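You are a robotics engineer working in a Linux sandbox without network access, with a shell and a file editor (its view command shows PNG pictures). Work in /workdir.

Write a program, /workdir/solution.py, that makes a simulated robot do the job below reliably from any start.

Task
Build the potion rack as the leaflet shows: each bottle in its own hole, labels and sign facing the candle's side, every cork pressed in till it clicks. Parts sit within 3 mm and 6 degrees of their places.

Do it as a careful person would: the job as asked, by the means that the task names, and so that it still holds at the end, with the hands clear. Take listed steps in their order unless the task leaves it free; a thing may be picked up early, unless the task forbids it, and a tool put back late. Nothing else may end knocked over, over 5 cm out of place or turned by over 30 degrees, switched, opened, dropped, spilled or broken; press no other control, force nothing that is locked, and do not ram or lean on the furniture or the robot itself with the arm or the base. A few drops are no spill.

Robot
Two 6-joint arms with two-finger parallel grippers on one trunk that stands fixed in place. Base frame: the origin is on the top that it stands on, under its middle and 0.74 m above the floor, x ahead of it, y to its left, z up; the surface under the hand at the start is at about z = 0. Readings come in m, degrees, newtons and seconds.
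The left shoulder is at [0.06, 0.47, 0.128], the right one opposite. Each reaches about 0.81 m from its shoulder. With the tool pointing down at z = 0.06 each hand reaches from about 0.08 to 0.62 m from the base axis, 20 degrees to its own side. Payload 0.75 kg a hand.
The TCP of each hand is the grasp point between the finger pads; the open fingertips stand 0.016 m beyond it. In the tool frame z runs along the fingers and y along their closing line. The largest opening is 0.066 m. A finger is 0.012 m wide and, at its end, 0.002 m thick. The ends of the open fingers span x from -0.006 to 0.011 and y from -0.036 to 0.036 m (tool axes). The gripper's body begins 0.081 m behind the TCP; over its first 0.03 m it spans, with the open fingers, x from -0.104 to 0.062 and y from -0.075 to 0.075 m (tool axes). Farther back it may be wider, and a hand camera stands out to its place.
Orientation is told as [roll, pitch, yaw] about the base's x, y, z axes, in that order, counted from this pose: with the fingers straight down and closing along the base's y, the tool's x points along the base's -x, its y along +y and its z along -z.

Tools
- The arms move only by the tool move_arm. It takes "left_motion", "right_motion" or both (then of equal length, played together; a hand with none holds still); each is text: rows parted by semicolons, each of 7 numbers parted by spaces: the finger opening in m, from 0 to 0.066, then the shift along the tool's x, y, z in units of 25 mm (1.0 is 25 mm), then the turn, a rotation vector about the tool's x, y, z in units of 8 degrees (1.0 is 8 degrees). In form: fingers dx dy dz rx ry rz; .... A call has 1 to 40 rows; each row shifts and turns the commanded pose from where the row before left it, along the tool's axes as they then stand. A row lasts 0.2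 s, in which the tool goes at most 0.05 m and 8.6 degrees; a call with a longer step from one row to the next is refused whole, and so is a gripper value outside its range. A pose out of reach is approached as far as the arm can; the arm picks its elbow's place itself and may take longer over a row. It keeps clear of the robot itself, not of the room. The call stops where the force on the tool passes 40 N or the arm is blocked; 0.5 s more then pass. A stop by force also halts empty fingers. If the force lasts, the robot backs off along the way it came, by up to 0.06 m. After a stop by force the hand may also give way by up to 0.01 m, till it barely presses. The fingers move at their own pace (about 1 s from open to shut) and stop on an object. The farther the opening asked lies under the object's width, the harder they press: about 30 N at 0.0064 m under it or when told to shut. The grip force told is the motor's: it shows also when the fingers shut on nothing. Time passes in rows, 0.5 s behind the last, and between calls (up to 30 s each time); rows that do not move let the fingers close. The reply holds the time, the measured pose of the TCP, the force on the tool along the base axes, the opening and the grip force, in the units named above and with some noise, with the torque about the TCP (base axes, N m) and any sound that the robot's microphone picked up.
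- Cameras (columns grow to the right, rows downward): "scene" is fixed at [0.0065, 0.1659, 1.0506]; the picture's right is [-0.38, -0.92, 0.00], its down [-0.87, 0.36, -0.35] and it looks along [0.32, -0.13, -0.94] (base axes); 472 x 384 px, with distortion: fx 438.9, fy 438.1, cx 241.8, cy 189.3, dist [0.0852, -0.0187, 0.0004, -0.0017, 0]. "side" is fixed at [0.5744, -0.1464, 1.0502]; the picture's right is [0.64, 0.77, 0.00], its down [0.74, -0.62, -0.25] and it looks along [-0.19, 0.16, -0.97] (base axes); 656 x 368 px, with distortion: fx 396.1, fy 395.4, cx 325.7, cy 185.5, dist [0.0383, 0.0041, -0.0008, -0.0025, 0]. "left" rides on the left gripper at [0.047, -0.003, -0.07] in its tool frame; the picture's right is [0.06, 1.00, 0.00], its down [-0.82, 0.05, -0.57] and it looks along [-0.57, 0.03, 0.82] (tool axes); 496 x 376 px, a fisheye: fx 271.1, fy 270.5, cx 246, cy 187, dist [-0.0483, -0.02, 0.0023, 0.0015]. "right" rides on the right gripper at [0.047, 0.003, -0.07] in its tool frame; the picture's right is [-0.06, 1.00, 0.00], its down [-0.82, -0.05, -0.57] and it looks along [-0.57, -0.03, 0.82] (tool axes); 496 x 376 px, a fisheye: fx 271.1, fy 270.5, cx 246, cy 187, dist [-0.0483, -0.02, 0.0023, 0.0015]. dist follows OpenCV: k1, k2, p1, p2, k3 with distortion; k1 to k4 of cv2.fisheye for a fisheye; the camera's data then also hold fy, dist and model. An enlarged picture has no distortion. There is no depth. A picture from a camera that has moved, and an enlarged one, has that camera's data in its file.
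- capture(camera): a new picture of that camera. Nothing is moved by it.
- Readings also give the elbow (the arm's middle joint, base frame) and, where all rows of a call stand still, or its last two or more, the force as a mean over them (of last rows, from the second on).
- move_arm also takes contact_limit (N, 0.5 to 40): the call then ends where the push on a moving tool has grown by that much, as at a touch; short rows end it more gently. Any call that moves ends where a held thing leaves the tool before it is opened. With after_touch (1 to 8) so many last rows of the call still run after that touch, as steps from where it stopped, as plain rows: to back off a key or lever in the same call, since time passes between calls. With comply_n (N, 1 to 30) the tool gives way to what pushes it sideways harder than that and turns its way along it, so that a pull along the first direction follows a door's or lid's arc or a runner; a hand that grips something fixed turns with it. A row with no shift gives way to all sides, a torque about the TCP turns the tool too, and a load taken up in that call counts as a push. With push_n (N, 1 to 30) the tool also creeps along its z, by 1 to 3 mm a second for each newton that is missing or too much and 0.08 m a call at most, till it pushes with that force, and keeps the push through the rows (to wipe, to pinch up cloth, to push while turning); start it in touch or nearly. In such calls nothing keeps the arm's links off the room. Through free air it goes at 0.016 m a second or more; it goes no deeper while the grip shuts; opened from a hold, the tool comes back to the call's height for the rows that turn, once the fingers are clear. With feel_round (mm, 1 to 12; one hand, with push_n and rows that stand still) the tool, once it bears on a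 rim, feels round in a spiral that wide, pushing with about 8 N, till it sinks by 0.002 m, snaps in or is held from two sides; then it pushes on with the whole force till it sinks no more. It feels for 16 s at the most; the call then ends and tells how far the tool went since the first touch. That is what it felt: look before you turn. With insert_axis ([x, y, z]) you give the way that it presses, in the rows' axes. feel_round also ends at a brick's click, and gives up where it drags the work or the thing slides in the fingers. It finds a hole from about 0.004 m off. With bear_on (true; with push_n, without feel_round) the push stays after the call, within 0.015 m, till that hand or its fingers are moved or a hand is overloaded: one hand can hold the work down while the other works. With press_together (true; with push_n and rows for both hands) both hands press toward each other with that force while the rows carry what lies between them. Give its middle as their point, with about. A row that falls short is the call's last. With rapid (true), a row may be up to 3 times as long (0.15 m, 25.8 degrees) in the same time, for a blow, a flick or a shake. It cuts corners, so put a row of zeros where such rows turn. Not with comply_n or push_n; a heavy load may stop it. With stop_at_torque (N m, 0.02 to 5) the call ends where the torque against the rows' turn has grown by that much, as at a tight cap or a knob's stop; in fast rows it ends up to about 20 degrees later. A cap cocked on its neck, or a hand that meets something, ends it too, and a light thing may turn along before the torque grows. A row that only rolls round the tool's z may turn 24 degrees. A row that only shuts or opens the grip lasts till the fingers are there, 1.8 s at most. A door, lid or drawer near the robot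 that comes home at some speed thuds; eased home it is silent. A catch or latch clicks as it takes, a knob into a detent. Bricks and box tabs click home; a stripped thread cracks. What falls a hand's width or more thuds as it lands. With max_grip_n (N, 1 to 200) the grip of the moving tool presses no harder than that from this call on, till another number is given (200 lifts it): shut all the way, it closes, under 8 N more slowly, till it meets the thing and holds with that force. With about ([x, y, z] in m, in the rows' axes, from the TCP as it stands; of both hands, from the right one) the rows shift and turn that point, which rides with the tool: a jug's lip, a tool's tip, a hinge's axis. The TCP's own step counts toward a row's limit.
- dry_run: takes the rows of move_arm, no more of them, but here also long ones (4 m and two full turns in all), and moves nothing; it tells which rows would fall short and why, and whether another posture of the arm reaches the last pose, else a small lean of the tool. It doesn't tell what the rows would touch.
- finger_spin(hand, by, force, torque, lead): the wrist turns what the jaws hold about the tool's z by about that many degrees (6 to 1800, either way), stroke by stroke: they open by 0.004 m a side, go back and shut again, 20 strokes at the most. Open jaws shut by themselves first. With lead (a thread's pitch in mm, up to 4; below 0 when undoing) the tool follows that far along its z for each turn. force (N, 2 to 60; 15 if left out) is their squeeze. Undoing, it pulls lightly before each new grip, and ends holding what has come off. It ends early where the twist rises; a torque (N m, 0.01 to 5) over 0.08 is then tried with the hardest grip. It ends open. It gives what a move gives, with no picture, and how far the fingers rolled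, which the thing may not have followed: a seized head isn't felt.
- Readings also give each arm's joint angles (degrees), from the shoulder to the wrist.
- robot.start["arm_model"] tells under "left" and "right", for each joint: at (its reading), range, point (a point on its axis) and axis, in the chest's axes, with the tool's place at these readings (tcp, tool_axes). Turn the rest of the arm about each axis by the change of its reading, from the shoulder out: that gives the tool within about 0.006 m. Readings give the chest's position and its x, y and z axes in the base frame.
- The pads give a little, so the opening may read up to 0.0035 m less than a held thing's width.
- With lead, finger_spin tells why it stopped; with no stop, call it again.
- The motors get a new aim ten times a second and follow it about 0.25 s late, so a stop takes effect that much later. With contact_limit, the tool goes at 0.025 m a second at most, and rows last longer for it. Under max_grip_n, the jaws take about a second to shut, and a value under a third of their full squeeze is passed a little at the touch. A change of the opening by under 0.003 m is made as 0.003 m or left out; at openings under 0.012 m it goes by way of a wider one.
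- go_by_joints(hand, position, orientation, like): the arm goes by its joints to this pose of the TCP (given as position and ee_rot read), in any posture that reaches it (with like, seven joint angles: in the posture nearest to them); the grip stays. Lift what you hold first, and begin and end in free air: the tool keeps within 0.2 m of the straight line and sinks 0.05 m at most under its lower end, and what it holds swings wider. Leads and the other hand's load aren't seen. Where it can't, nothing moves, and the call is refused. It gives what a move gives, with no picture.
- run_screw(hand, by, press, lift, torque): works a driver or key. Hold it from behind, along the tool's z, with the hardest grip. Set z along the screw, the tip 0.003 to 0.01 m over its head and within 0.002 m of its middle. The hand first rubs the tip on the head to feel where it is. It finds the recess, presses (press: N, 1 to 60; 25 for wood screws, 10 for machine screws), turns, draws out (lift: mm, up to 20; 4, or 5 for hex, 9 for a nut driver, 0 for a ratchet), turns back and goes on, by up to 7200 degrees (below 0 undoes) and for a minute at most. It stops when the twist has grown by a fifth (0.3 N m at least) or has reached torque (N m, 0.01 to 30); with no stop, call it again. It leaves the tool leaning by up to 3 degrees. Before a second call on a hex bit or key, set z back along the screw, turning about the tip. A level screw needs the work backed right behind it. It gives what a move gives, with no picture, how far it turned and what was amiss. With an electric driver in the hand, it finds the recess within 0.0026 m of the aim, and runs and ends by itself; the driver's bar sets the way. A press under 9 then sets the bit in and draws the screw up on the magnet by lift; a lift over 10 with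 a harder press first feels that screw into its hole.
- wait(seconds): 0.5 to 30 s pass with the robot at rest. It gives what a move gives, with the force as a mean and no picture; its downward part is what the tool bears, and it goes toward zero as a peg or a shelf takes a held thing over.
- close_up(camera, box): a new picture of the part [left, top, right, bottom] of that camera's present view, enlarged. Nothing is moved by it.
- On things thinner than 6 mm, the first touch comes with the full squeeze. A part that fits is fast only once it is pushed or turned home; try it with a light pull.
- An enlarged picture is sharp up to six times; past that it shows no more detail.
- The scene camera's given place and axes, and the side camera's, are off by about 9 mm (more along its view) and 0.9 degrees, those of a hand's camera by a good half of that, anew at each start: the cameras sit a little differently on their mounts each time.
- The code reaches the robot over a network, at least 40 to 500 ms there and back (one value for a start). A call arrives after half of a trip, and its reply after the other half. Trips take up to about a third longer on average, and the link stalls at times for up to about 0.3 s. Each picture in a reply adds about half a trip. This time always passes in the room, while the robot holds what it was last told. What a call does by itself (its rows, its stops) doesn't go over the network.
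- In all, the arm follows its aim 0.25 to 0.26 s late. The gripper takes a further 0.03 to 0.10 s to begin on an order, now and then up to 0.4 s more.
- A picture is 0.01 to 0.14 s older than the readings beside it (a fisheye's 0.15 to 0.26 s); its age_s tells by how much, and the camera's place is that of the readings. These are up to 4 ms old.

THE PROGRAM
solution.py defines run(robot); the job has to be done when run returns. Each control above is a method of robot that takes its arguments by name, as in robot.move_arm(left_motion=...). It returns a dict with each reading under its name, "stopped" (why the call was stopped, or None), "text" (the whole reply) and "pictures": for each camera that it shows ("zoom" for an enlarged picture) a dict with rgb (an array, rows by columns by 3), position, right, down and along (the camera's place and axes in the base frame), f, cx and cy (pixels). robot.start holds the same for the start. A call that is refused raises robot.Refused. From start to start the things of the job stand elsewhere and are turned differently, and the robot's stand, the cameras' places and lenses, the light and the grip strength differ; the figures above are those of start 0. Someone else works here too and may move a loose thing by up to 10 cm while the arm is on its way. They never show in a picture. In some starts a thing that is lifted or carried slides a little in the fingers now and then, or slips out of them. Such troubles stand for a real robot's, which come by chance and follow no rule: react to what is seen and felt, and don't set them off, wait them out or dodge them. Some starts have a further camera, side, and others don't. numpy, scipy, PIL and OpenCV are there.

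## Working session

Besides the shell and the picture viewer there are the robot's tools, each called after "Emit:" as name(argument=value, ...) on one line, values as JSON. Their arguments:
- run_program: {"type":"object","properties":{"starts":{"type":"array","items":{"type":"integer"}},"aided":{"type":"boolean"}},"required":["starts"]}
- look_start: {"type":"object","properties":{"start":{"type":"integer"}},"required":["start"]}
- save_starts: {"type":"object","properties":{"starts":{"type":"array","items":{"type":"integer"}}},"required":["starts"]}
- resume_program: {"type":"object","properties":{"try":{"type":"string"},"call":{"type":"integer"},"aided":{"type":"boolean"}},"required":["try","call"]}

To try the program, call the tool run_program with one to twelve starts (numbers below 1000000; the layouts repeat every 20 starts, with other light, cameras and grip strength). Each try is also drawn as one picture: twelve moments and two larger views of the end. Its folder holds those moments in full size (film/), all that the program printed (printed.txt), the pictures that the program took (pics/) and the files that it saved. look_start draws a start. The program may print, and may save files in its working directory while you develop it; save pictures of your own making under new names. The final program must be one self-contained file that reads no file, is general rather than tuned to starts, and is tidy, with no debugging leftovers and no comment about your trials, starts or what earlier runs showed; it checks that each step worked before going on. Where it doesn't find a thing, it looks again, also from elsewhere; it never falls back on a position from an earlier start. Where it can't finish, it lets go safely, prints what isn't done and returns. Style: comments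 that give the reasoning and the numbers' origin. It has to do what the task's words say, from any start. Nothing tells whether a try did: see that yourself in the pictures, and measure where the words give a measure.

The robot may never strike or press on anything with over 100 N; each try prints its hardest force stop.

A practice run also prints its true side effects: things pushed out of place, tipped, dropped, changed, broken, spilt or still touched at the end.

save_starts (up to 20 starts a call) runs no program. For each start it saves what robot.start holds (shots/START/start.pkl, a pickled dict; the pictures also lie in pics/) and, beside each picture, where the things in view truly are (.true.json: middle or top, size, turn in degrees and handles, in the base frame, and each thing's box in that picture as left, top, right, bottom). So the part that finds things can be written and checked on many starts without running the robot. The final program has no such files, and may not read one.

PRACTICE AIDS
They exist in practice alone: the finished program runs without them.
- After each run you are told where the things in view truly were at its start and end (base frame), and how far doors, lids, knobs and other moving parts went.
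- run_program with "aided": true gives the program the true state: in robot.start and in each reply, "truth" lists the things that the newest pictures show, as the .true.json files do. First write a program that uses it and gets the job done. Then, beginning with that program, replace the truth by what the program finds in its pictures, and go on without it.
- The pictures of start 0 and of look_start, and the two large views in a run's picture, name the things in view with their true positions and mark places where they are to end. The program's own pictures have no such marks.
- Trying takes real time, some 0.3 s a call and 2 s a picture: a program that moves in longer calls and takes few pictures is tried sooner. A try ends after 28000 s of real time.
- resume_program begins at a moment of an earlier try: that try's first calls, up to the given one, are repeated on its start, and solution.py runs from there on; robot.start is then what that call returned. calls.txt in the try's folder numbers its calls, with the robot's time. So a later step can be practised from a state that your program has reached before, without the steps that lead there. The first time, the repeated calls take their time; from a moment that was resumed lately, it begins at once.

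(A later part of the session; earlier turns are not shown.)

```bash
cd /workdir && cat src/80_job.py src/60_room.py
```

```text
# ------------------------------------------------------------------ the job

def advance(bench, part):
    """Take a part one move nearer to its place."""
    if not bench.holder(part):
        if is_plugged(bench, part):
            return press_home(bench, part)
        if part.colour:
            read_label(bench, part)
        if is_engaged(bench, part) and part.label_known():
            check_placed(bench, part)
            accept(bench, part)
            if part.placed or is_plugged(bench, part):
                return
        try:
            move = next_move(bench, part)
        except Failure:
            part.lose()
            raise
        with move.arm.trying(move.start.T @ move.grasp.T):
            pick(bench, move, part)
    try:
        move = next_move(bench, part)
    except Failure:
        arm = bench.holder(part)
        lay_aside(bench, arm)
        return refind(bench, arm, part)
    with move.arm.trying(move.end.T @ move.grasp.T):
        (set_in if move.final else put_down)(bench, move)


def recover(bench):
    """Bring the record of what is where in line with what the fingers hold."""
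    for arm in bench.arms:
        arm.note(arm.robot.wait(seconds=0.5))
        if arm.held:
            arm.held.T = arm.T @ arm.hold
            if not arm.grips(arm.grasp.width):
                arm.held.lose()
                arm.held = None


def allot_corks(bench):
    """The corks are all alike: each bottle gets the one that lies most on its own side."""
    corks = [part for part in bench.parts if part.kind is CORK_KIND]
    for cork, T in zip(corks, sorted((cork.T for cork in corks), key=lambda T: 1 if T is None else -T[1, 3])):
        cork.T = T


def fit_part(bench, part):
    """Move a part till it is in its place. That takes up to three moves; the other turns are for mishaps."""
    for _ in range(14):
        if part.T is None:
            seek(bench, part)
        try:
            advance(bench, part)
        except (Failure, bench.arms[0].robot.Refused) as failure:
            say("Trying anew:", failure)
            recover(bench)
        if part.placed:
            return
    raise Failure("the " + part.name + " could not be set in its place")


def build(bench):
    for part in bench.parts:
        if not part.placed:
            fit_part(bench, part)


def prepare(bench):
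    """Learn the arms' errors and find all the parts."""
    for arm in bench.arms:
        arm.sync()
        bench.go(arm, arm.home)
    calibrate(bench)
    search(bench, bench.plinth[:3, 3])
    allot_corks(bench)


def lay_aside(bench, arm):
    """Set what is held down on a free spot of the board, as it hangs in the fingers."""
    part, T, opening = arm.held, arm.T @ arm.hold, arm.grasp.width + 9 * MM
    load, hand = apply(T, part.kind.skin), apply(arm.T, hand_points(round(opening, 3))[0])
    points = np.r_[load[::4], hand[::12]]
    steps = board_spots(bench) - np.r_[load[:, :2].mean(0), min(load[:, 2].min(), hand[:, 2].min())]
    room = np.array([room_at(bench, part, points + step).min() for step in steps])
    strain = arm.strain(np.array([shift(*step) @ arm.T for step in steps]))
    T = shift(*steps[np.argmin(strain - 200 * room.clip(max=0.03))]) @ T
    bench.travel(arm, raised(T, HOVER) @ inv(arm.hold))
    lower(arm, arm.hold, T, 1 * MM)
    let_go(arm, opening, standoff(part, arm.grasp))


def park(bench):
    """Leave the hands empty and clear of the work."""
    for arm in sorted(bench.arms, key=lambda arm: not arm.held):
        for _ in range(3):
            try:
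                if arm.held:
                    lay_aside(bench, arm)
                bench.go(arm, arm.home)
                break
            except (Failure, arm.robot.Refused) as failure:
                say("The", arm.side, "hand is held up:", failure)
                arm.sync()
                arm.move(raised(arm.T, 0.04))


def run(robot):
    bench = Bench(robot)
    try:
        prepare(bench)
        build(bench)
    except (Failure, robot.Refused) as failure:
        say("Stopped:", failure)
        say("Not done:", ", ".join(part.name for part in bench.parts if not part.placed) or "everything")
    park(bench)

# ------------------------------------------------------------------ keeping clear of things

def skin(sections, step):
    """Points, about step mm apart, on the walls between four-cornered sections."""
    points = []
    for low, high in zip(sections, sections[1:]):
        for t in np.linspace(0, 1, 2 + int(np.abs(high - low).max() / step)):
            ring = low + t * (high - low)
            for a, b in zip(ring, np.roll(ring, -1, 0)):
                points += list(np.linspace(a, b, 1 + int(np.linalg.norm(b - a) / step), endpoint=False))
    return np.array(points) * MM


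def box_skin(corners, step):
    low, high = corners[:4], corners[4:]
    return skin([0 * low + low.mean(0), low, high, 0 * high + high.mean(0)], step)


# The gripper's body in the tool frame: rail, camera with its stalk, the larger camera housing, motor and wrist.
BODY = [block(30, 75, -102, -81), block(16, 10, -97, -72, 46), block(22, 30, -132, -86, -84),
        block(38, 30, -225, -102)]
BODY_POINTS = np.concatenate([box_skin(corners, 16) for corners in BODY])
BODY_ROOM = 7 * MM      # the body is farther from what the camera measures than the fingers are, and less well known
HAND_CORNERS = np.concatenate(BODY + [sections[-1] for sections in finger_sections(0.02)]) * MM
HAND_SHAPE = Shape().solid(np.concatenate(BODY + [block(8, 36, 15, 16)])).done()


@functools.lru_cache(maxsize=None)
def hand_points(opening):
    """Points on the hand, and how much more room than the fingertips each of them needs."""
    fingers = np.concatenate([skin(sections[k], step) for sections in finger_sections(opening)
                              for k, step in ((slice(0, 3), 9), (slice(2, 4), 4))])
    return np.r_[fingers, BODY_POINTS], np.r_[ramp(fingers[:, 2], 0, -0.06) * 3 * MM, [BODY_ROOM] * len(BODY_POINTS)]


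def stands_shape():
    """The robot's post and the feet of its arms."""
    s = Shape().lathe(52, 0, 52, 20).lathe(45, 0, 45, 900)
    for y in (-470, 470):
        s.solid(np.r_[np.c_[circle(115, 60, y), [0] * 32], np.c_[circle(80, 60, y), [170] * 32]][::4])
    return s.done()


def hems_shape():
    """The ground covered by the shirt and the napkin that lie off the board's ends, from the plinth."""
    shirt = (48, 378), (112, 448), (100, 560), (0, 600), (-90, 540), (-80, 475), (-35, 405), (-10, 392)
    napkin = (63, -354), (100, -378), (120, -500), (60, -575), (-20, -570), (-32, -400)
    return Shape().plate(shirt, -60, 0).plate(napkin, -60, 0).done()


STANDS, HEMS = (stands_shape(), np.eye(4)), hems_shape()


def furniture(plinth):
    """What stands fixed round the plinth, as (shape, pose)."""
    leaflet = Shape().solid([(x, y, z) for y in (-212, 212) for x, z in ((183, -21), (318, 246), (380, -21))])
    holders = Shape()
    for y in (-290, 290):
        holders.solid(block(21, 11, -13, -3, 125, y))
    for y in (-64, 64):
        holders.solid(block(10, 17, -13, -3, 135, y))
    for x, y in itertools.product((-30, 30), (-121, 121)):
        holders.solid(block(17, 4, -13, -5, x, y))
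    for y in (-46, 46):
        holders.solid(block(30, 4, -13, -5, -98, y))
    walls = Shape().solid(block(500, 50, -21, 900, 0, -655)).solid(block(50, 700, -21, 900, 450, 0))
    walls.solid(block(200, 100, -21, 900, 310, 735))        # the bookcase at the table's left end
    cloths = Shape().solid(block(70, 70, -21, 30, 0, 515)).solid(block(50, 60, -21, 20, 35, -510))
    fixed = leaflet.done(), holders.done(), walls.done(), cloths.done(), PLINTH
    return [(shape, plinth) for shape in fixed] + [STANDS, (BOARD, plinth @ BOARD_AT)]


class Obstacles:
    def __init__(self, things):
        self.things = [(shape, inv(T), *self.bounds(apply(T, shape.points))) for shape, T in things]

    @staticmethod
    def bounds(points, margin=0.03):
        return points.min(0) - margin, points.max(0) + margin

    def clearance(self, points, room=0.0):
        """The least distance from the points to the table or a thing, told up to about 2 cm."""
        room = np.broadcast_to(room, len(points))
        least, (low, high) = min(0.02, (points[:, 2] - room).min()), self.bounds(points, 0)
        for shape, back, start, end in self.things:
            if np.all(high > start) and np.all(low < end):
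                near = np.all((points > start) & (points < end), axis=1)
                if near.any():
                    least = min(least, (shape.distance(apply(back, points[near])) - room[near]).min())
        return least

    def hand(self, T, opening):
        points, room = hand_points(round(opening, 3))
        return self.clearance(apply(T, points), room)


def lifted(arm, T, height):
    """T brought up to a height, and moved sideways as far as the arm's limits demand."""
    steps = np.array(list(itertools.product(np.arange(-15, 16) * 0.01, repeat=2)))
    options = np.tile(raised(T, max(0, height - T[2, 3])), (len(steps), 1, 1))
    options[:, :2, 3] += steps
    return options[np.argmin(arm.strain(options) + 30 * np.linalg.norm(steps, axis=1))]


class Route:
    """Ways to a goal: straight up to a gate, across by the joints (which also unwinds the wrist) to another, and
    straight down. On the move the arm strays by up to 15 mm, so the room asked for grows to that away from the ends."""

    def __init__(self, arm, goal, obstacles):
        self.arm, self.obstacles = arm, obstacles
        self.ends = [(T, min(self.clearance(T), 12 * MM) - 1 * MM) for T in (arm.T, goal)]
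        self.floor = min(3 * MM, *(room for _, room in self.ends)) - 1 * MM

    def clearance(self, T):
        arm, least = self.arm, self.obstacles.hand(T, self.arm.opening)
        return min(least, self.obstacles.clearance(apply(T @ arm.hold, arm.held.kind.skin))) if arm.held else least

    def spare(self, poses):
        """The least share of the room asked for that there is, from the first pose that is within the arm's limits."""
        allowed, least = np.isfinite(self.arm.strain(np.array(poses), 0.25)), 1.0
        if not allowed[allowed.argmax():].all():
            return -math.inf
        for T in poses:
            asked = min(room + (distance_between(T, end) + degrees_between(T, end) * MM) / 4 for end, room in self.ends)
            least = min(least, (self.clearance(T) - self.floor) / (min(asked, 17 * MM) - self.floor))
        return least

    def gate(self, end, height):
        """The freest way between an end and a height, as (spare, pose up there)."""
        best, top = (-math.inf, end), lifted(self.arm, end, height)
        for x, y in [(0, 0), *circle(0.025)[::4], *circle(0.06)[::4]]:
            gate = shift(x, y) @ top
            if best[0] < 1 and self.arm.strain(gate) < math.inf:
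                best = max(best, (self.spare(line(end, gate, 0.012, 7)), gate), key=lambda option: option[0])
        return best

    def by_joints(self, A, B):
        a, b = self.arm.backward(A), self.arm.backward(B)
        count = 1 + int(max(np.abs(b - a)[:3].max() / 3, np.abs(b - a).max() / 6))
        return [self.arm.forward(a + (b - a) * (i + 1) / count) for i in range(count)]

    def options(self):
        """Ways from the most direct to the most roundabout, as (spare, legs)."""
        (start, _), (goal, _), gates = *self.ends, {}
        direct = self.by_joints(start, goal)
        yield self.spare(direct), [direct]
        for detour, height in itertools.product((False, True), (0.12, 0.16, 0.2, 0.24, 0.28, 0.32)):
            gates[height] = gates.get(height) or (self.gate(start, height), self.gate(goal, height))
            (up, A), (down, B) = gates[height]
            stops = [A, lifted(self.arm, self.arm.home, height), B] if detour else [A, B]
            across = [self.by_joints(*pair) for pair in zip(stops, stops[1:])]
            legs = [line(start, A, 0.02, 7), *across, line(B, goal, 0.015, 7)]
            yield min(up, down, self.spare(sum(across, []))), legs

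    def legs(self):
        best = -math.inf, None
        for option in self.options():
            best = max(best, option, key=lambda option: option[0])
            if best[0] >= 1:
                break
        print(end='   route %.2f %s\n' % (best[0], [round(float(room) * 1000, 1) for _, room in self.ends]) * int(best[0] < 1))
        if best[0] < 0.2:
            raise Failure("no free way for the " + self.arm.side + " hand")
        return best[1]
```

```bash
cd /workdir && cat src/50_arm.py src/70_bench.py
```

```text
# ------------------------------------------------------------------ the arms

CHEST = np.array([0, 0, 0.128])
UPPER_ARM, FOREARM, HAND = 0.3059, 0.3, 0.1997      # link lengths out of robot.start["arm_model"]
LINK = np.array([[0, 0, 1.0], [0, 1, 0], [-1, 0, 0]])
# Joints as used here: bearing, upper arm's rise, elbow's bend, forearm's roll, wrist's bend, hand's roll. The
# limits are the left arm's. They keep some degrees inside the arm's own, off the trunk (which the arm meets at a
# bearing of -77), and off the straight elbow and wrist, where control is lost.
LOWEST = np.array([-74, 14, 24, -150, 14, -168])
HIGHEST = np.array([120, 150, 155, 150, 120, 168])
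ELBOW_ROOM = 0.07       # an elbow 0.1 m outside its shoulder would touch the wall beside the table
# How far the readings may be off (degrees, mm): joint zeros, sag under the links' weight, the stand, the camera.
ERROR_SIZES = np.r_[[2.0] * 6, [1.0] * 7, 0.5, 0.5, 1.5, 10, 10, 4, [0.6] * 3, 5, 5, 7]
# By how many degrees each joint trails its command when it falls and when it rises; refined as the arm moves.
TRAIL = np.array([[-0.12, 0.1, -0.5, -0.15, -0.2, -0.2], [0.12, 1.8, 0.05, 0.15, 0.2, 0.2]])
YIELD = np.array([0.2, 0.2, 0.2, 1.4, 1.4, 1.4])        # degrees by which each joint gives way to 1 N m
BEARING = 15            # an upward force (N) that the joints' friction, which reads as up to 6 N, doesn't explain


class Failure(Exception):
    """A step did not work; whoever catches this looks again and tries anew, or gives up."""


def must(stopped):
    if stopped:
        raise Failure(stopped)


def camera_pose(picture):
    return pose(np.array([picture["right"], picture["down"], picture["along"]]).T, picture["position"])


class Arm:
    """One arm. The robot is told poses as its motors read them; all other poses here are true ones, got from the
    readings by way of a model of their errors."""

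    def __init__(self, robot, side):
        self.robot, self.side, self.sign = robot, side, 1 if side == "left" else -1
        self.shoulder = CHEST + robot.start["arm_model"][side]["point"][1]
        self.lens = robot.start["pictures"][side]
        self.errors, self.white = np.zeros(len(ERROR_SIZES)), np.ones(3)
        self.note(robot.start)
        self.aim, self.grip, self.trail = self.read, self.opening, TRAIL.copy()
        self.given_mount = inv(self.read) @ camera_pose(self.lens)
        self.home = pose(DOWN, (0.28, 0.37 * self.sign, 0.24))
        self.held = self.grasp = self.hold = None       # the part in the fingers, how it was taken, its pose there
        self.witnessing = None          # while this camera watches the other hand: from this arm's frame to that one's
        self.regrip = False             # whether the part is to be set down and taken anew
        self.shunned = []               # poses at which a step has failed

    def note(self, reply):
        self.reply = reply
        self.read = pose(rot("zyx", *reply[self.side + "_ee_rot"][::-1]) @ DOWN, reply[self.side + "_position"])
        self.q = self.backward(self.read)
        self.opening, self.force = reply[self.side + "_opening"], np.array(reply[self.side + "_contact_force"])

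    def forward(self, q):
        """The pose that the robot reads at these joint readings."""
        elbow = self.shoulder + UPPER_ARM * rot("zy", q[0], -q[1])[:, 0]
        wrist = elbow + FOREARM * rot("zy", q[0], q[2] - q[1])[:, 0]
        R = rot("zyxyx", q[0], q[2] - q[1], *q[3:]) @ LINK
        return pose(R, wrist + HAND * R[:, 2])

    def backward(self, T):
        """The joint readings for a pose, or for a stack of poses."""
        (x, y, z), tool = (T[..., :3, 3] - HAND * T[..., :3, 2] - self.shoulder).T, T[..., :3, :3].T
        cosine = (x * x + y * y + z * z - UPPER_ARM ** 2 - FOREARM ** 2) / (2 * UPPER_ARM * FOREARM)
        bearing, bend = np.arctan2(y, x), np.arccos(np.clip(cosine, -1, 1))
        rise = np.arctan2(z, np.hypot(x, y)) + np.arctan2(FOREARM * np.sin(bend), UPPER_ARM + FOREARM * np.cos(bend))
        c, s = np.cos(bearing), np.sin(bearing)
        out, side = c * tool[:, 0] + s * tool[:, 1], c * tool[:, 1] - s * tool[:, 0]
        c, s = np.cos(bend - rise), np.sin(bend - rise)
        along, up = c * out - s * tool[:, 2], s * out + c * tool[:, 2]      # the tool's axes in the forearm's
        return np.degrees([bearing, rise, bend, np.arctan2(side[2], -up[2]), np.arccos(np.clip(along[2], -1, 1)),
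                           np.arctan2(along[1], -along[0])]).T

    def strain(self, T, leeway=0.0):
        """A cost that grows as joints near their limits, and is infinite past them by that share of their margins."""
        q = self.backward(T) * (self.sign, 1, 1, 1, 1, 1)
        outward = UPPER_ARM * np.cos(np.radians(q[..., 1:2])) * np.sin(np.radians(q[..., :1]))
        spare = np.concatenate([np.minimum(q - LOWEST, HIGHEST - q) / (6, 20, 20, 20, 20, 20),
                                (ELBOW_ROOM - outward) / 0.03], -1)
        cost = np.sum(ramp(spare, 1, 0) ** 2, -1) + 2 * ramp(q[..., 2], 70, 24) ** 2
        for other in self.shunned:
            near = ramp(np.linalg.norm(T[..., :3, 3] - other[:3, 3], axis=-1), 0.03, 0.01)
            cost = cost + 2 * near * ramp(np.linalg.norm(T[..., :3, :3] - other[:3, :3], axis=(-2, -1)), 0.7, 0.2)
        return np.where(spare.min(-1) > -leeway, cost, math.inf)

    @contextlib.contextmanager
    def trying(self, T):
        """If a step at this pose fails, other poses are preferred from then on."""
        try:
            yield
        except Failure:
            self.shunned.append(T)
            raise

    def model(self, q, errors=None):
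        """The tool's true pose at these joint readings. Each joint sags by the levers of the weights beyond it."""
        e = self.errors if errors is None else errors
        along, across = (self.forward(q)[:3, 2] @ rot("z", q[0]))[:2]
        upper, fore = np.cos(np.radians([q[1], q[1] - q[2]]))
        sag = [0, e[6:9] @ (upper, fore, along), e[9:11] @ (fore, along), e[11] * across, e[12] * along, 0]
        R = turn(np.radians(e[13:16]))
        return pose(R, self.shoulder - R @ self.shoulder + e[16:19] * MM) @ self.forward(q + e[:6] + sag)

    def mount(self, errors=None):
        e = self.errors if errors is None else errors
        return nudge(self.given_mount, np.r_[np.radians(e[19:22]), e[22:] * MM])

    def to_read(self, T):
        """What the robot reads when its tool truly is at T."""
        R = T
        for _ in range(3):
            R = T @ inv(self.model(self.backward(R))) @ R
        return R

    @property
    def T(self):
        return self.model(self.q)

    def rows(self, aims):
        """The robot's text for taking the commanded pose through these poses, a row each."""
        steps = [inv(A) @ B for A, B in zip([self.aim] + aims, aims)]
        rows = [(self.grip, *step[:3, 3] / 0.025, *np.degrees(rotvec(step[:3, :3])) / 8) for step in steps]
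        return {self.side + "_motion": "; ".join(" ".join(f"{x:.5f}" for x in row) for row in rows)}

    def reaches(self, T):
        """Whether the robot will go to a true pose. It stays up to 3 cm off its own body, so near that it is asked."""
        if STANDS[0].distance(apply(T, HAND_CORNERS)).min() > 0.04:
            return True
        joints = np.linspace(self.backward(self.aim), self.joints_for(T @ shift(z=3 * MM)), 12)
        return "no clear posture" not in self.robot.dry_run(**self.rows([self.forward(q) for q in joints]))["text"]

    def play(self, aims, grip=None):
        """Take the commanded pose through these, in rows of allowed length. Tells why the robot stopped, if it did."""
        self.grip = float(np.clip(self.grip if grip is None else grip, 0, 0.066))
        aims = [T for A, B in zip([self.aim] + aims, aims) for T in line(A, B, 0.045, 8)]
        for i in range(0, len(aims), 40):
            self.note(self.robot.move_arm(**self.rows(aims[i:i + 40])))
            self.aim = aims[i:i + 40][-1]
            if self.reply["stopped"]:
                self.aim = self.read
                return self.reply["stopped"]
            if "out of reach" in self.reply["text"] or "measured one" in self.reply["text"]:
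                self.sync()
                return "out of reach"
        return None

    def sync(self):
        """Make the commanded pose a known one: this is the only call that takes an absolute pose."""
        angles = Rotation.from_matrix(self.read[:3, :3] @ DOWN).as_euler("xyz", degrees=True).tolist()
        self.aim = self.read
        self.note(self.robot.go_by_joints(hand=self.side, position=self.read[:3, 3].tolist(), orientation=angles))

    def drive(self, path, free=True):
        """Take the joints through these readings. Friction lets each trail its command, so the command leads by
        that much, in the direction in which the joint is going."""
        last, lead, aims = self.q, self.backward(self.aim) - self.q, []
        run = np.zeros(6)
        for i, q in enumerate(path):
            ahead = path[min(i + 2, len(path) - 1)] - last
            lead = np.where(np.abs(ahead) < 0.06, lead, np.where(ahead > 0, self.trail[1], self.trail[0]))
            run = np.where(run * (q - last) < 0, 0, run) + q - last
            aims.append(self.forward(q + lead))
            last = q
        stopped = self.play(aims + aims[-1:])
        lag = self.backward(self.aim) - self.q
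        if not stopped and free:
            self.trail += 0.3 * np.array([run < -1, run > 1]) * np.clip(lag - self.trail, -0.8, 0.8)
        return stopped

    def joints_for(self, T):
        return self.backward(self.to_read(T))

    def move(self, T, step=0.01, free=True):
        """Go straight to a true pose."""
        return self.drive([self.joints_for(P) for P in line(self.T, T, step, 5)], free)

    def follow(self, legs):
        """Go along lists of true poses, with a still row after each so that the corners aren't cut."""
        return self.drive([self.joints_for(T) for leg in legs for T in leg + leg[-1:] * (len(leg) > 1)])

    def levers(self, point, q):
        """How far a point of the tool frame moves for a degree of each joint."""
        at = apply(self.model(q), point)
        return np.array([apply(self.model(q + d), point) - at for d in 0.1 * np.eye(6)]).T / 0.1

    def joint_steps(self, point, target):
        """By how much the three big joints must turn to bring a point of the tool frame to a target."""
        q = self.q.copy()
        for _ in range(2):
            J = self.levers(point, q)[:, :3]
            q[:3] += np.linalg.solve(J, target - apply(self.model(q), point))
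        return (q - self.q)[:3], J

    def pressing(self):
        """How far the command lies beyond the tool, past what friction explains. Each mm is about a newton."""
        lag = self.backward(self.aim) - self.q
        return distance_between(self.forward(self.q + lag - lag.clip(*self.trail)), self.forward(self.q))

    def steer(self, point, target, within, height):
        """Bring a point of the tool frame to a target, within tolerances sideways and in height. Only the big
        joints are used, since those of the wrist stick and then jump by 2 mm."""
        for _ in range(16):
            error = target - apply(self.T, point)
            if math.hypot(*error[:2]) < within and abs(error[2]) < height or self.pressing() > 0.008:
                return
            steps, J = self.joint_steps(point, target)
            if abs(steps[1]) * np.linalg.norm(J[:, 1]) < height:     # the shoulder has the most slack: spare it
                steps = np.insert(np.linalg.lstsq(J[:, ::2] * [[1], [1], [0.2]], error * (1, 1, 0.2))[0], 1, 0)
            steps = np.r_[steps * (np.abs(steps) * np.linalg.norm(J, axis=0) > 0.5 * within), 0, 0, 0]
            aim, way = self.backward(self.aim), np.sign(steps)
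            slack = np.maximum(way * (self.q + np.where(way > 0, self.trail[1], self.trail[0]) - aim), 0)
            if self.play([self.forward(aim + 0.7 * steps + 0.5 * way * slack)]):
                return

    def push_joints(self, steps, rows=1, share=0.5):
        """Turn joints by small steps, and by a share of the slack if they aren't yet pulling that way."""
        aim, way = self.backward(self.aim), np.sign(steps)
        aim += share * way * np.maximum(way * (self.q + np.where(way > 0, self.trail[1], self.trail[0]) - aim), 0)
        return self.play([self.forward(aim + np.multiply(steps, (i + 1) / rows)) for i in range(rows)])

    def bear_down(self, point, spot, newtons):
        """Press down harder by so many newtons with a point of the tool, and keep it over a spot. Each joint is asked
        for just its share of a vertical force, since a command straight down would also drag sideways."""
        steps = -YIELD * np.degrees(self.levers(point, self.q)[2]) * newtons
        steps[:3] += 0.6 * self.joint_steps(point, np.r_[spot[:2], apply(self.T, point)[2]])[0]
        return self.push_joints(steps * (np.abs(steps) > 0.015), 2)

    def line_up(self, point, target, within, above):
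        """Bring a point of the tool frame onto the arc along which the shoulder alone will lower it to a target, and
        about so far above that."""
        for _ in range(24):
            steps, J = self.joint_steps(point, target)
            lever = np.linalg.norm(J, axis=0)
            steps[1] += above / lever[1]
            off = np.abs(steps) * np.linalg.norm(np.cross(J.T, J[:, 1] / lever[1]), axis=1) > within
            off[1] = steps[1] * lever[1] < -1.5 * MM or steps[1] * lever[1] > 0.7 * above
            if not off.any() or self.force[2] > BEARING:
                return
            must(self.push_joints(np.r_[0.7 * steps * off, 0, 0, 0]))

    def fingers(self, opening):
        self.play([self.aim] * 3, opening)

    def grips(self, width):
        """Whether something that wide is between the shut fingers; the pads give by 1 to 2 mm."""
        return abs(self.opening - width + 1.2 * MM) < min(3 * MM, 0.45 * width)

    def box_for(self, low, high):
        """The box in the fisheye picture whose corners, once undistorted, span from low to high (as tangents)."""
        lens = self.lens
        K = np.array([[lens["f"], 0, lens["cx"]], [0, lens["fy"], lens["cy"]], [0, 0, 1.0]])
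        asked, size, dist = np.array([low, high]), np.array(lens["rgb"].shape[1::-1]), np.array(lens["dist"], float)
        for _ in range(6):
            box = cv2.fisheye.distortPoints(asked[None], K, dist)[0].clip([[0, 0], [30, 30]], [size - 30, size])
            got = cv2.fisheye.undistortPoints(np.array([list(itertools.product(*box.T))]), K, dist)[0]
            asked += 0.5 * np.clip([low - got.min(0), high - got.max(0)], -0.3, 0.3)
        return np.r_[box[0], np.maximum(box[1], box[0] + 30)]

    def look(self, points=None, margin=0.0):
        """An enlarged picture of these points with a margin (m) round them, or of all that lies before the fingers."""
        self.note(self.robot.wait(seconds=0.5))         # the joints creep, so the readings must be fresh
        box = np.array([75, 0, 420, 200])
        if points is not None:
            local = apply(inv(self.T @ self.mount()), np.reshape(points, (-1, 3)))
            depth = np.maximum(local[:, 2:], 0.03)
            low, high = (((local[:, :2] + k * margin) / depth).clip((-1.3, -0.85), (1.3, 0.85)) for k in (-1, 1))
            box = self.box_for(low.min(0), high.max(0))
        picture = self.robot.close_up(camera=self.side, box=[int(x) for x in box])["pictures"]["zoom"]
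        # The picture's axes are told more finely than the tool's, but its place has another bias than the tool's.
        self.q = self.backward(pose((camera_pose(picture) @ inv(self.given_mount))[:3, :3], self.read[:3, 3]))
        # The shapes are good to 0.2 mm, which is to stay within a pixel.
        scale = 1.0 if points is None else min(1.0, 5000 * np.median(depth) / picture["f"])
        view = View(picture, self.T @ self.mount(), self.white, scale)
        view.side, view.q, view.opening, view.mount = self.side, self.q, self.opening, self.mount()
        return view

    def eye_on(self, point, R, distance, off=12):
        """The tool pose, turned as R, at which the camera has a point so many degrees off the tool's direction."""
        return pose(R, point - R @ (rot("y", -off)[:, 2] * distance + self.mount()[:3, 3]))

# ------------------------------------------------------------------ the bench: what stands where

class Bench:
    def __init__(self, robot):
        self.arms = [Arm(robot, "right"), Arm(robot, "left")]
        self.plinth, self.parts, self.fixed = None, [], [STANDS]

    def lay_out(self, plinth):
        self.plinth, self.parts, self.fixed = plinth, kit(plinth), furniture(plinth)

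    def follow(self, seen):
        """The board isn't fixed: if the plinth is seen well off where it was, all on the board has slid along."""
        off = gap(seen, self.plinth) * (0, 0, 1, 1, 1, 0)
        if np.linalg.norm(off[3:]) > 3 * MM or abs(off[2]) > math.radians(1.5):
            print('   FOLLOW', fmt(off))
            slide = nudge(self.plinth, off) @ inv(self.plinth)
            for part in self.parts:
                if part.T is not None and not self.holder(part) and self.ground(part.middle) > 0:
                    part.T = slide @ part.T
            self.plinth, self.fixed = slide @ self.plinth, furniture(slide @ self.plinth)

    def place_of(self, part):
        return self.plinth @ part.place

    def other(self, arm):
        return self.arms[1 - self.arms.index(arm)]

    def holder(self, part):
        return next((arm for arm in self.arms if arm.held is part), None)

    def ground(self, point):
        """The height of the plinth, the board or the table under a point."""
        for shape, T in ((PLINTH, self.plinth), (BOARD, self.plinth @ BOARD_AT)):
            if np.all(np.abs(apply(inv(T), point)[:2]) < shape.points.max(0)[:2]):
                return T[2, 3]
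        return 0.0

    def off_rim(self, point):
        """The outward direction if a point is within 35 mm of the board's rim, else None."""
        T = self.plinth @ BOARD_AT
        local = apply(inv(T), point)[:2]
        beyond = np.abs(local) - BOARD.points.max(0)[:2]
        axis = beyond.argmax()
        return T[:3, axis] * np.sign(local[axis]) if abs(beyond[axis]) < 0.035 else None

    def things(self, *but):
        return [(p.shape, p.T) for p in self.parts if p.T is not None and p not in but and not self.holder(p)]

    def loads(self, *but):
        return [(arm.held.shape, arm.T @ arm.hold) for arm in self.arms if arm.held and arm.held not in but]

    def obstacles(self, arm, *but):
        """What is in a hand's way; with no arm given, all but the hands and their loads."""
        others = [(HAND_SHAPE, self.other(arm).T)] + self.loads(arm.held) if arm else []
        return Obstacles(self.fixed + others + self.things(*but))

    def screens(self, views, *but):
        """All that may hide something in these views."""
        hands = {view.side: fingers_in(view) for view in views}
        hands.update({arm.side: (fingers_shape(arm.opening), arm.T) for arm in self.arms if arm.side not in hands})
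        return list(hands.values()) + self.loads(*but) + self.fixed[:2] + self.things(*but)

    def vantage(self, point, distance, slants, worth=lambda sight: 0, but=()):
        """The best place from which an empty hand's camera has a free sight of a point, between its open fingers
        and slanting by so many degrees from the vertical, as (arm, tool pose, direction of sight); or None."""
        free = [arm for arm in self.arms if not arm.held]
        options, obstacles = [], self.obstacles(free[0] if len(free) == 1 else None)
        for arm, yaw, slant, off in itertools.product(free, range(0, 360, 20), slants, (30, 10)):
            T = arm.eye_on(point, rot("zy", yaw, off - slant) @ DOWN, distance, off)
            sight, strain = unit(point - (T @ arm.mount())[:3, 3]), arm.strain(T)
            way = distance_between(T, arm.T) + degrees_between(T, arm.T) / 300
            cost = strain + 2 * np.linalg.norm(T[:2, 3] - arm.shoulder[:2]) + 1.5 * way - worth(sight)
            if strain < 3 and cost < math.inf:
                options.append((cost, arm, T, sight))
        for _, arm, T, sight in sorted(options, key=lambda option: option[0]):
            eye = collections.namedtuple("Eye", "T")(T @ arm.mount())
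            if not unseen(eye, point[None], self.fixed[:1] + self.things(*but), 0.015)[0]:
                if min(obstacles.hand(T, 0.066), obstacles.hand(raised(T, -0.03), 0.066)) > 0.012 and arm.reaches(T):
                    return arm, T, sight
        return None

    def stand_at(self, vantage):
        arm, T, sight = vantage
        arm.grip = 0.066
        self.travel(arm, T)
        return arm, sight

    def missing(self):
        return [part for part in self.parts if part.T is None]

    def lacks(self, kind):
        return any(part.kind is kind for part in self.missing())

    def is_vacant(self, point):
        return Obstacles(self.things()).clearance(point[None]) > 0

    def travel(self, arm, goal):
        """Take one arm to a pose, with the other one out of the way unless it holds something."""
        other = self.other(arm)
        if not other.held and distance_between(other.T, other.home) > 0.05:
            self.go(other, other.home)
        self.go(arm, goal)

    def go(self, arm, goal):
        arm.witnessing = None
        with arm.trying(goal):
            must(arm.follow(Route(arm, goal, self.obstacles(arm)).legs()))
```

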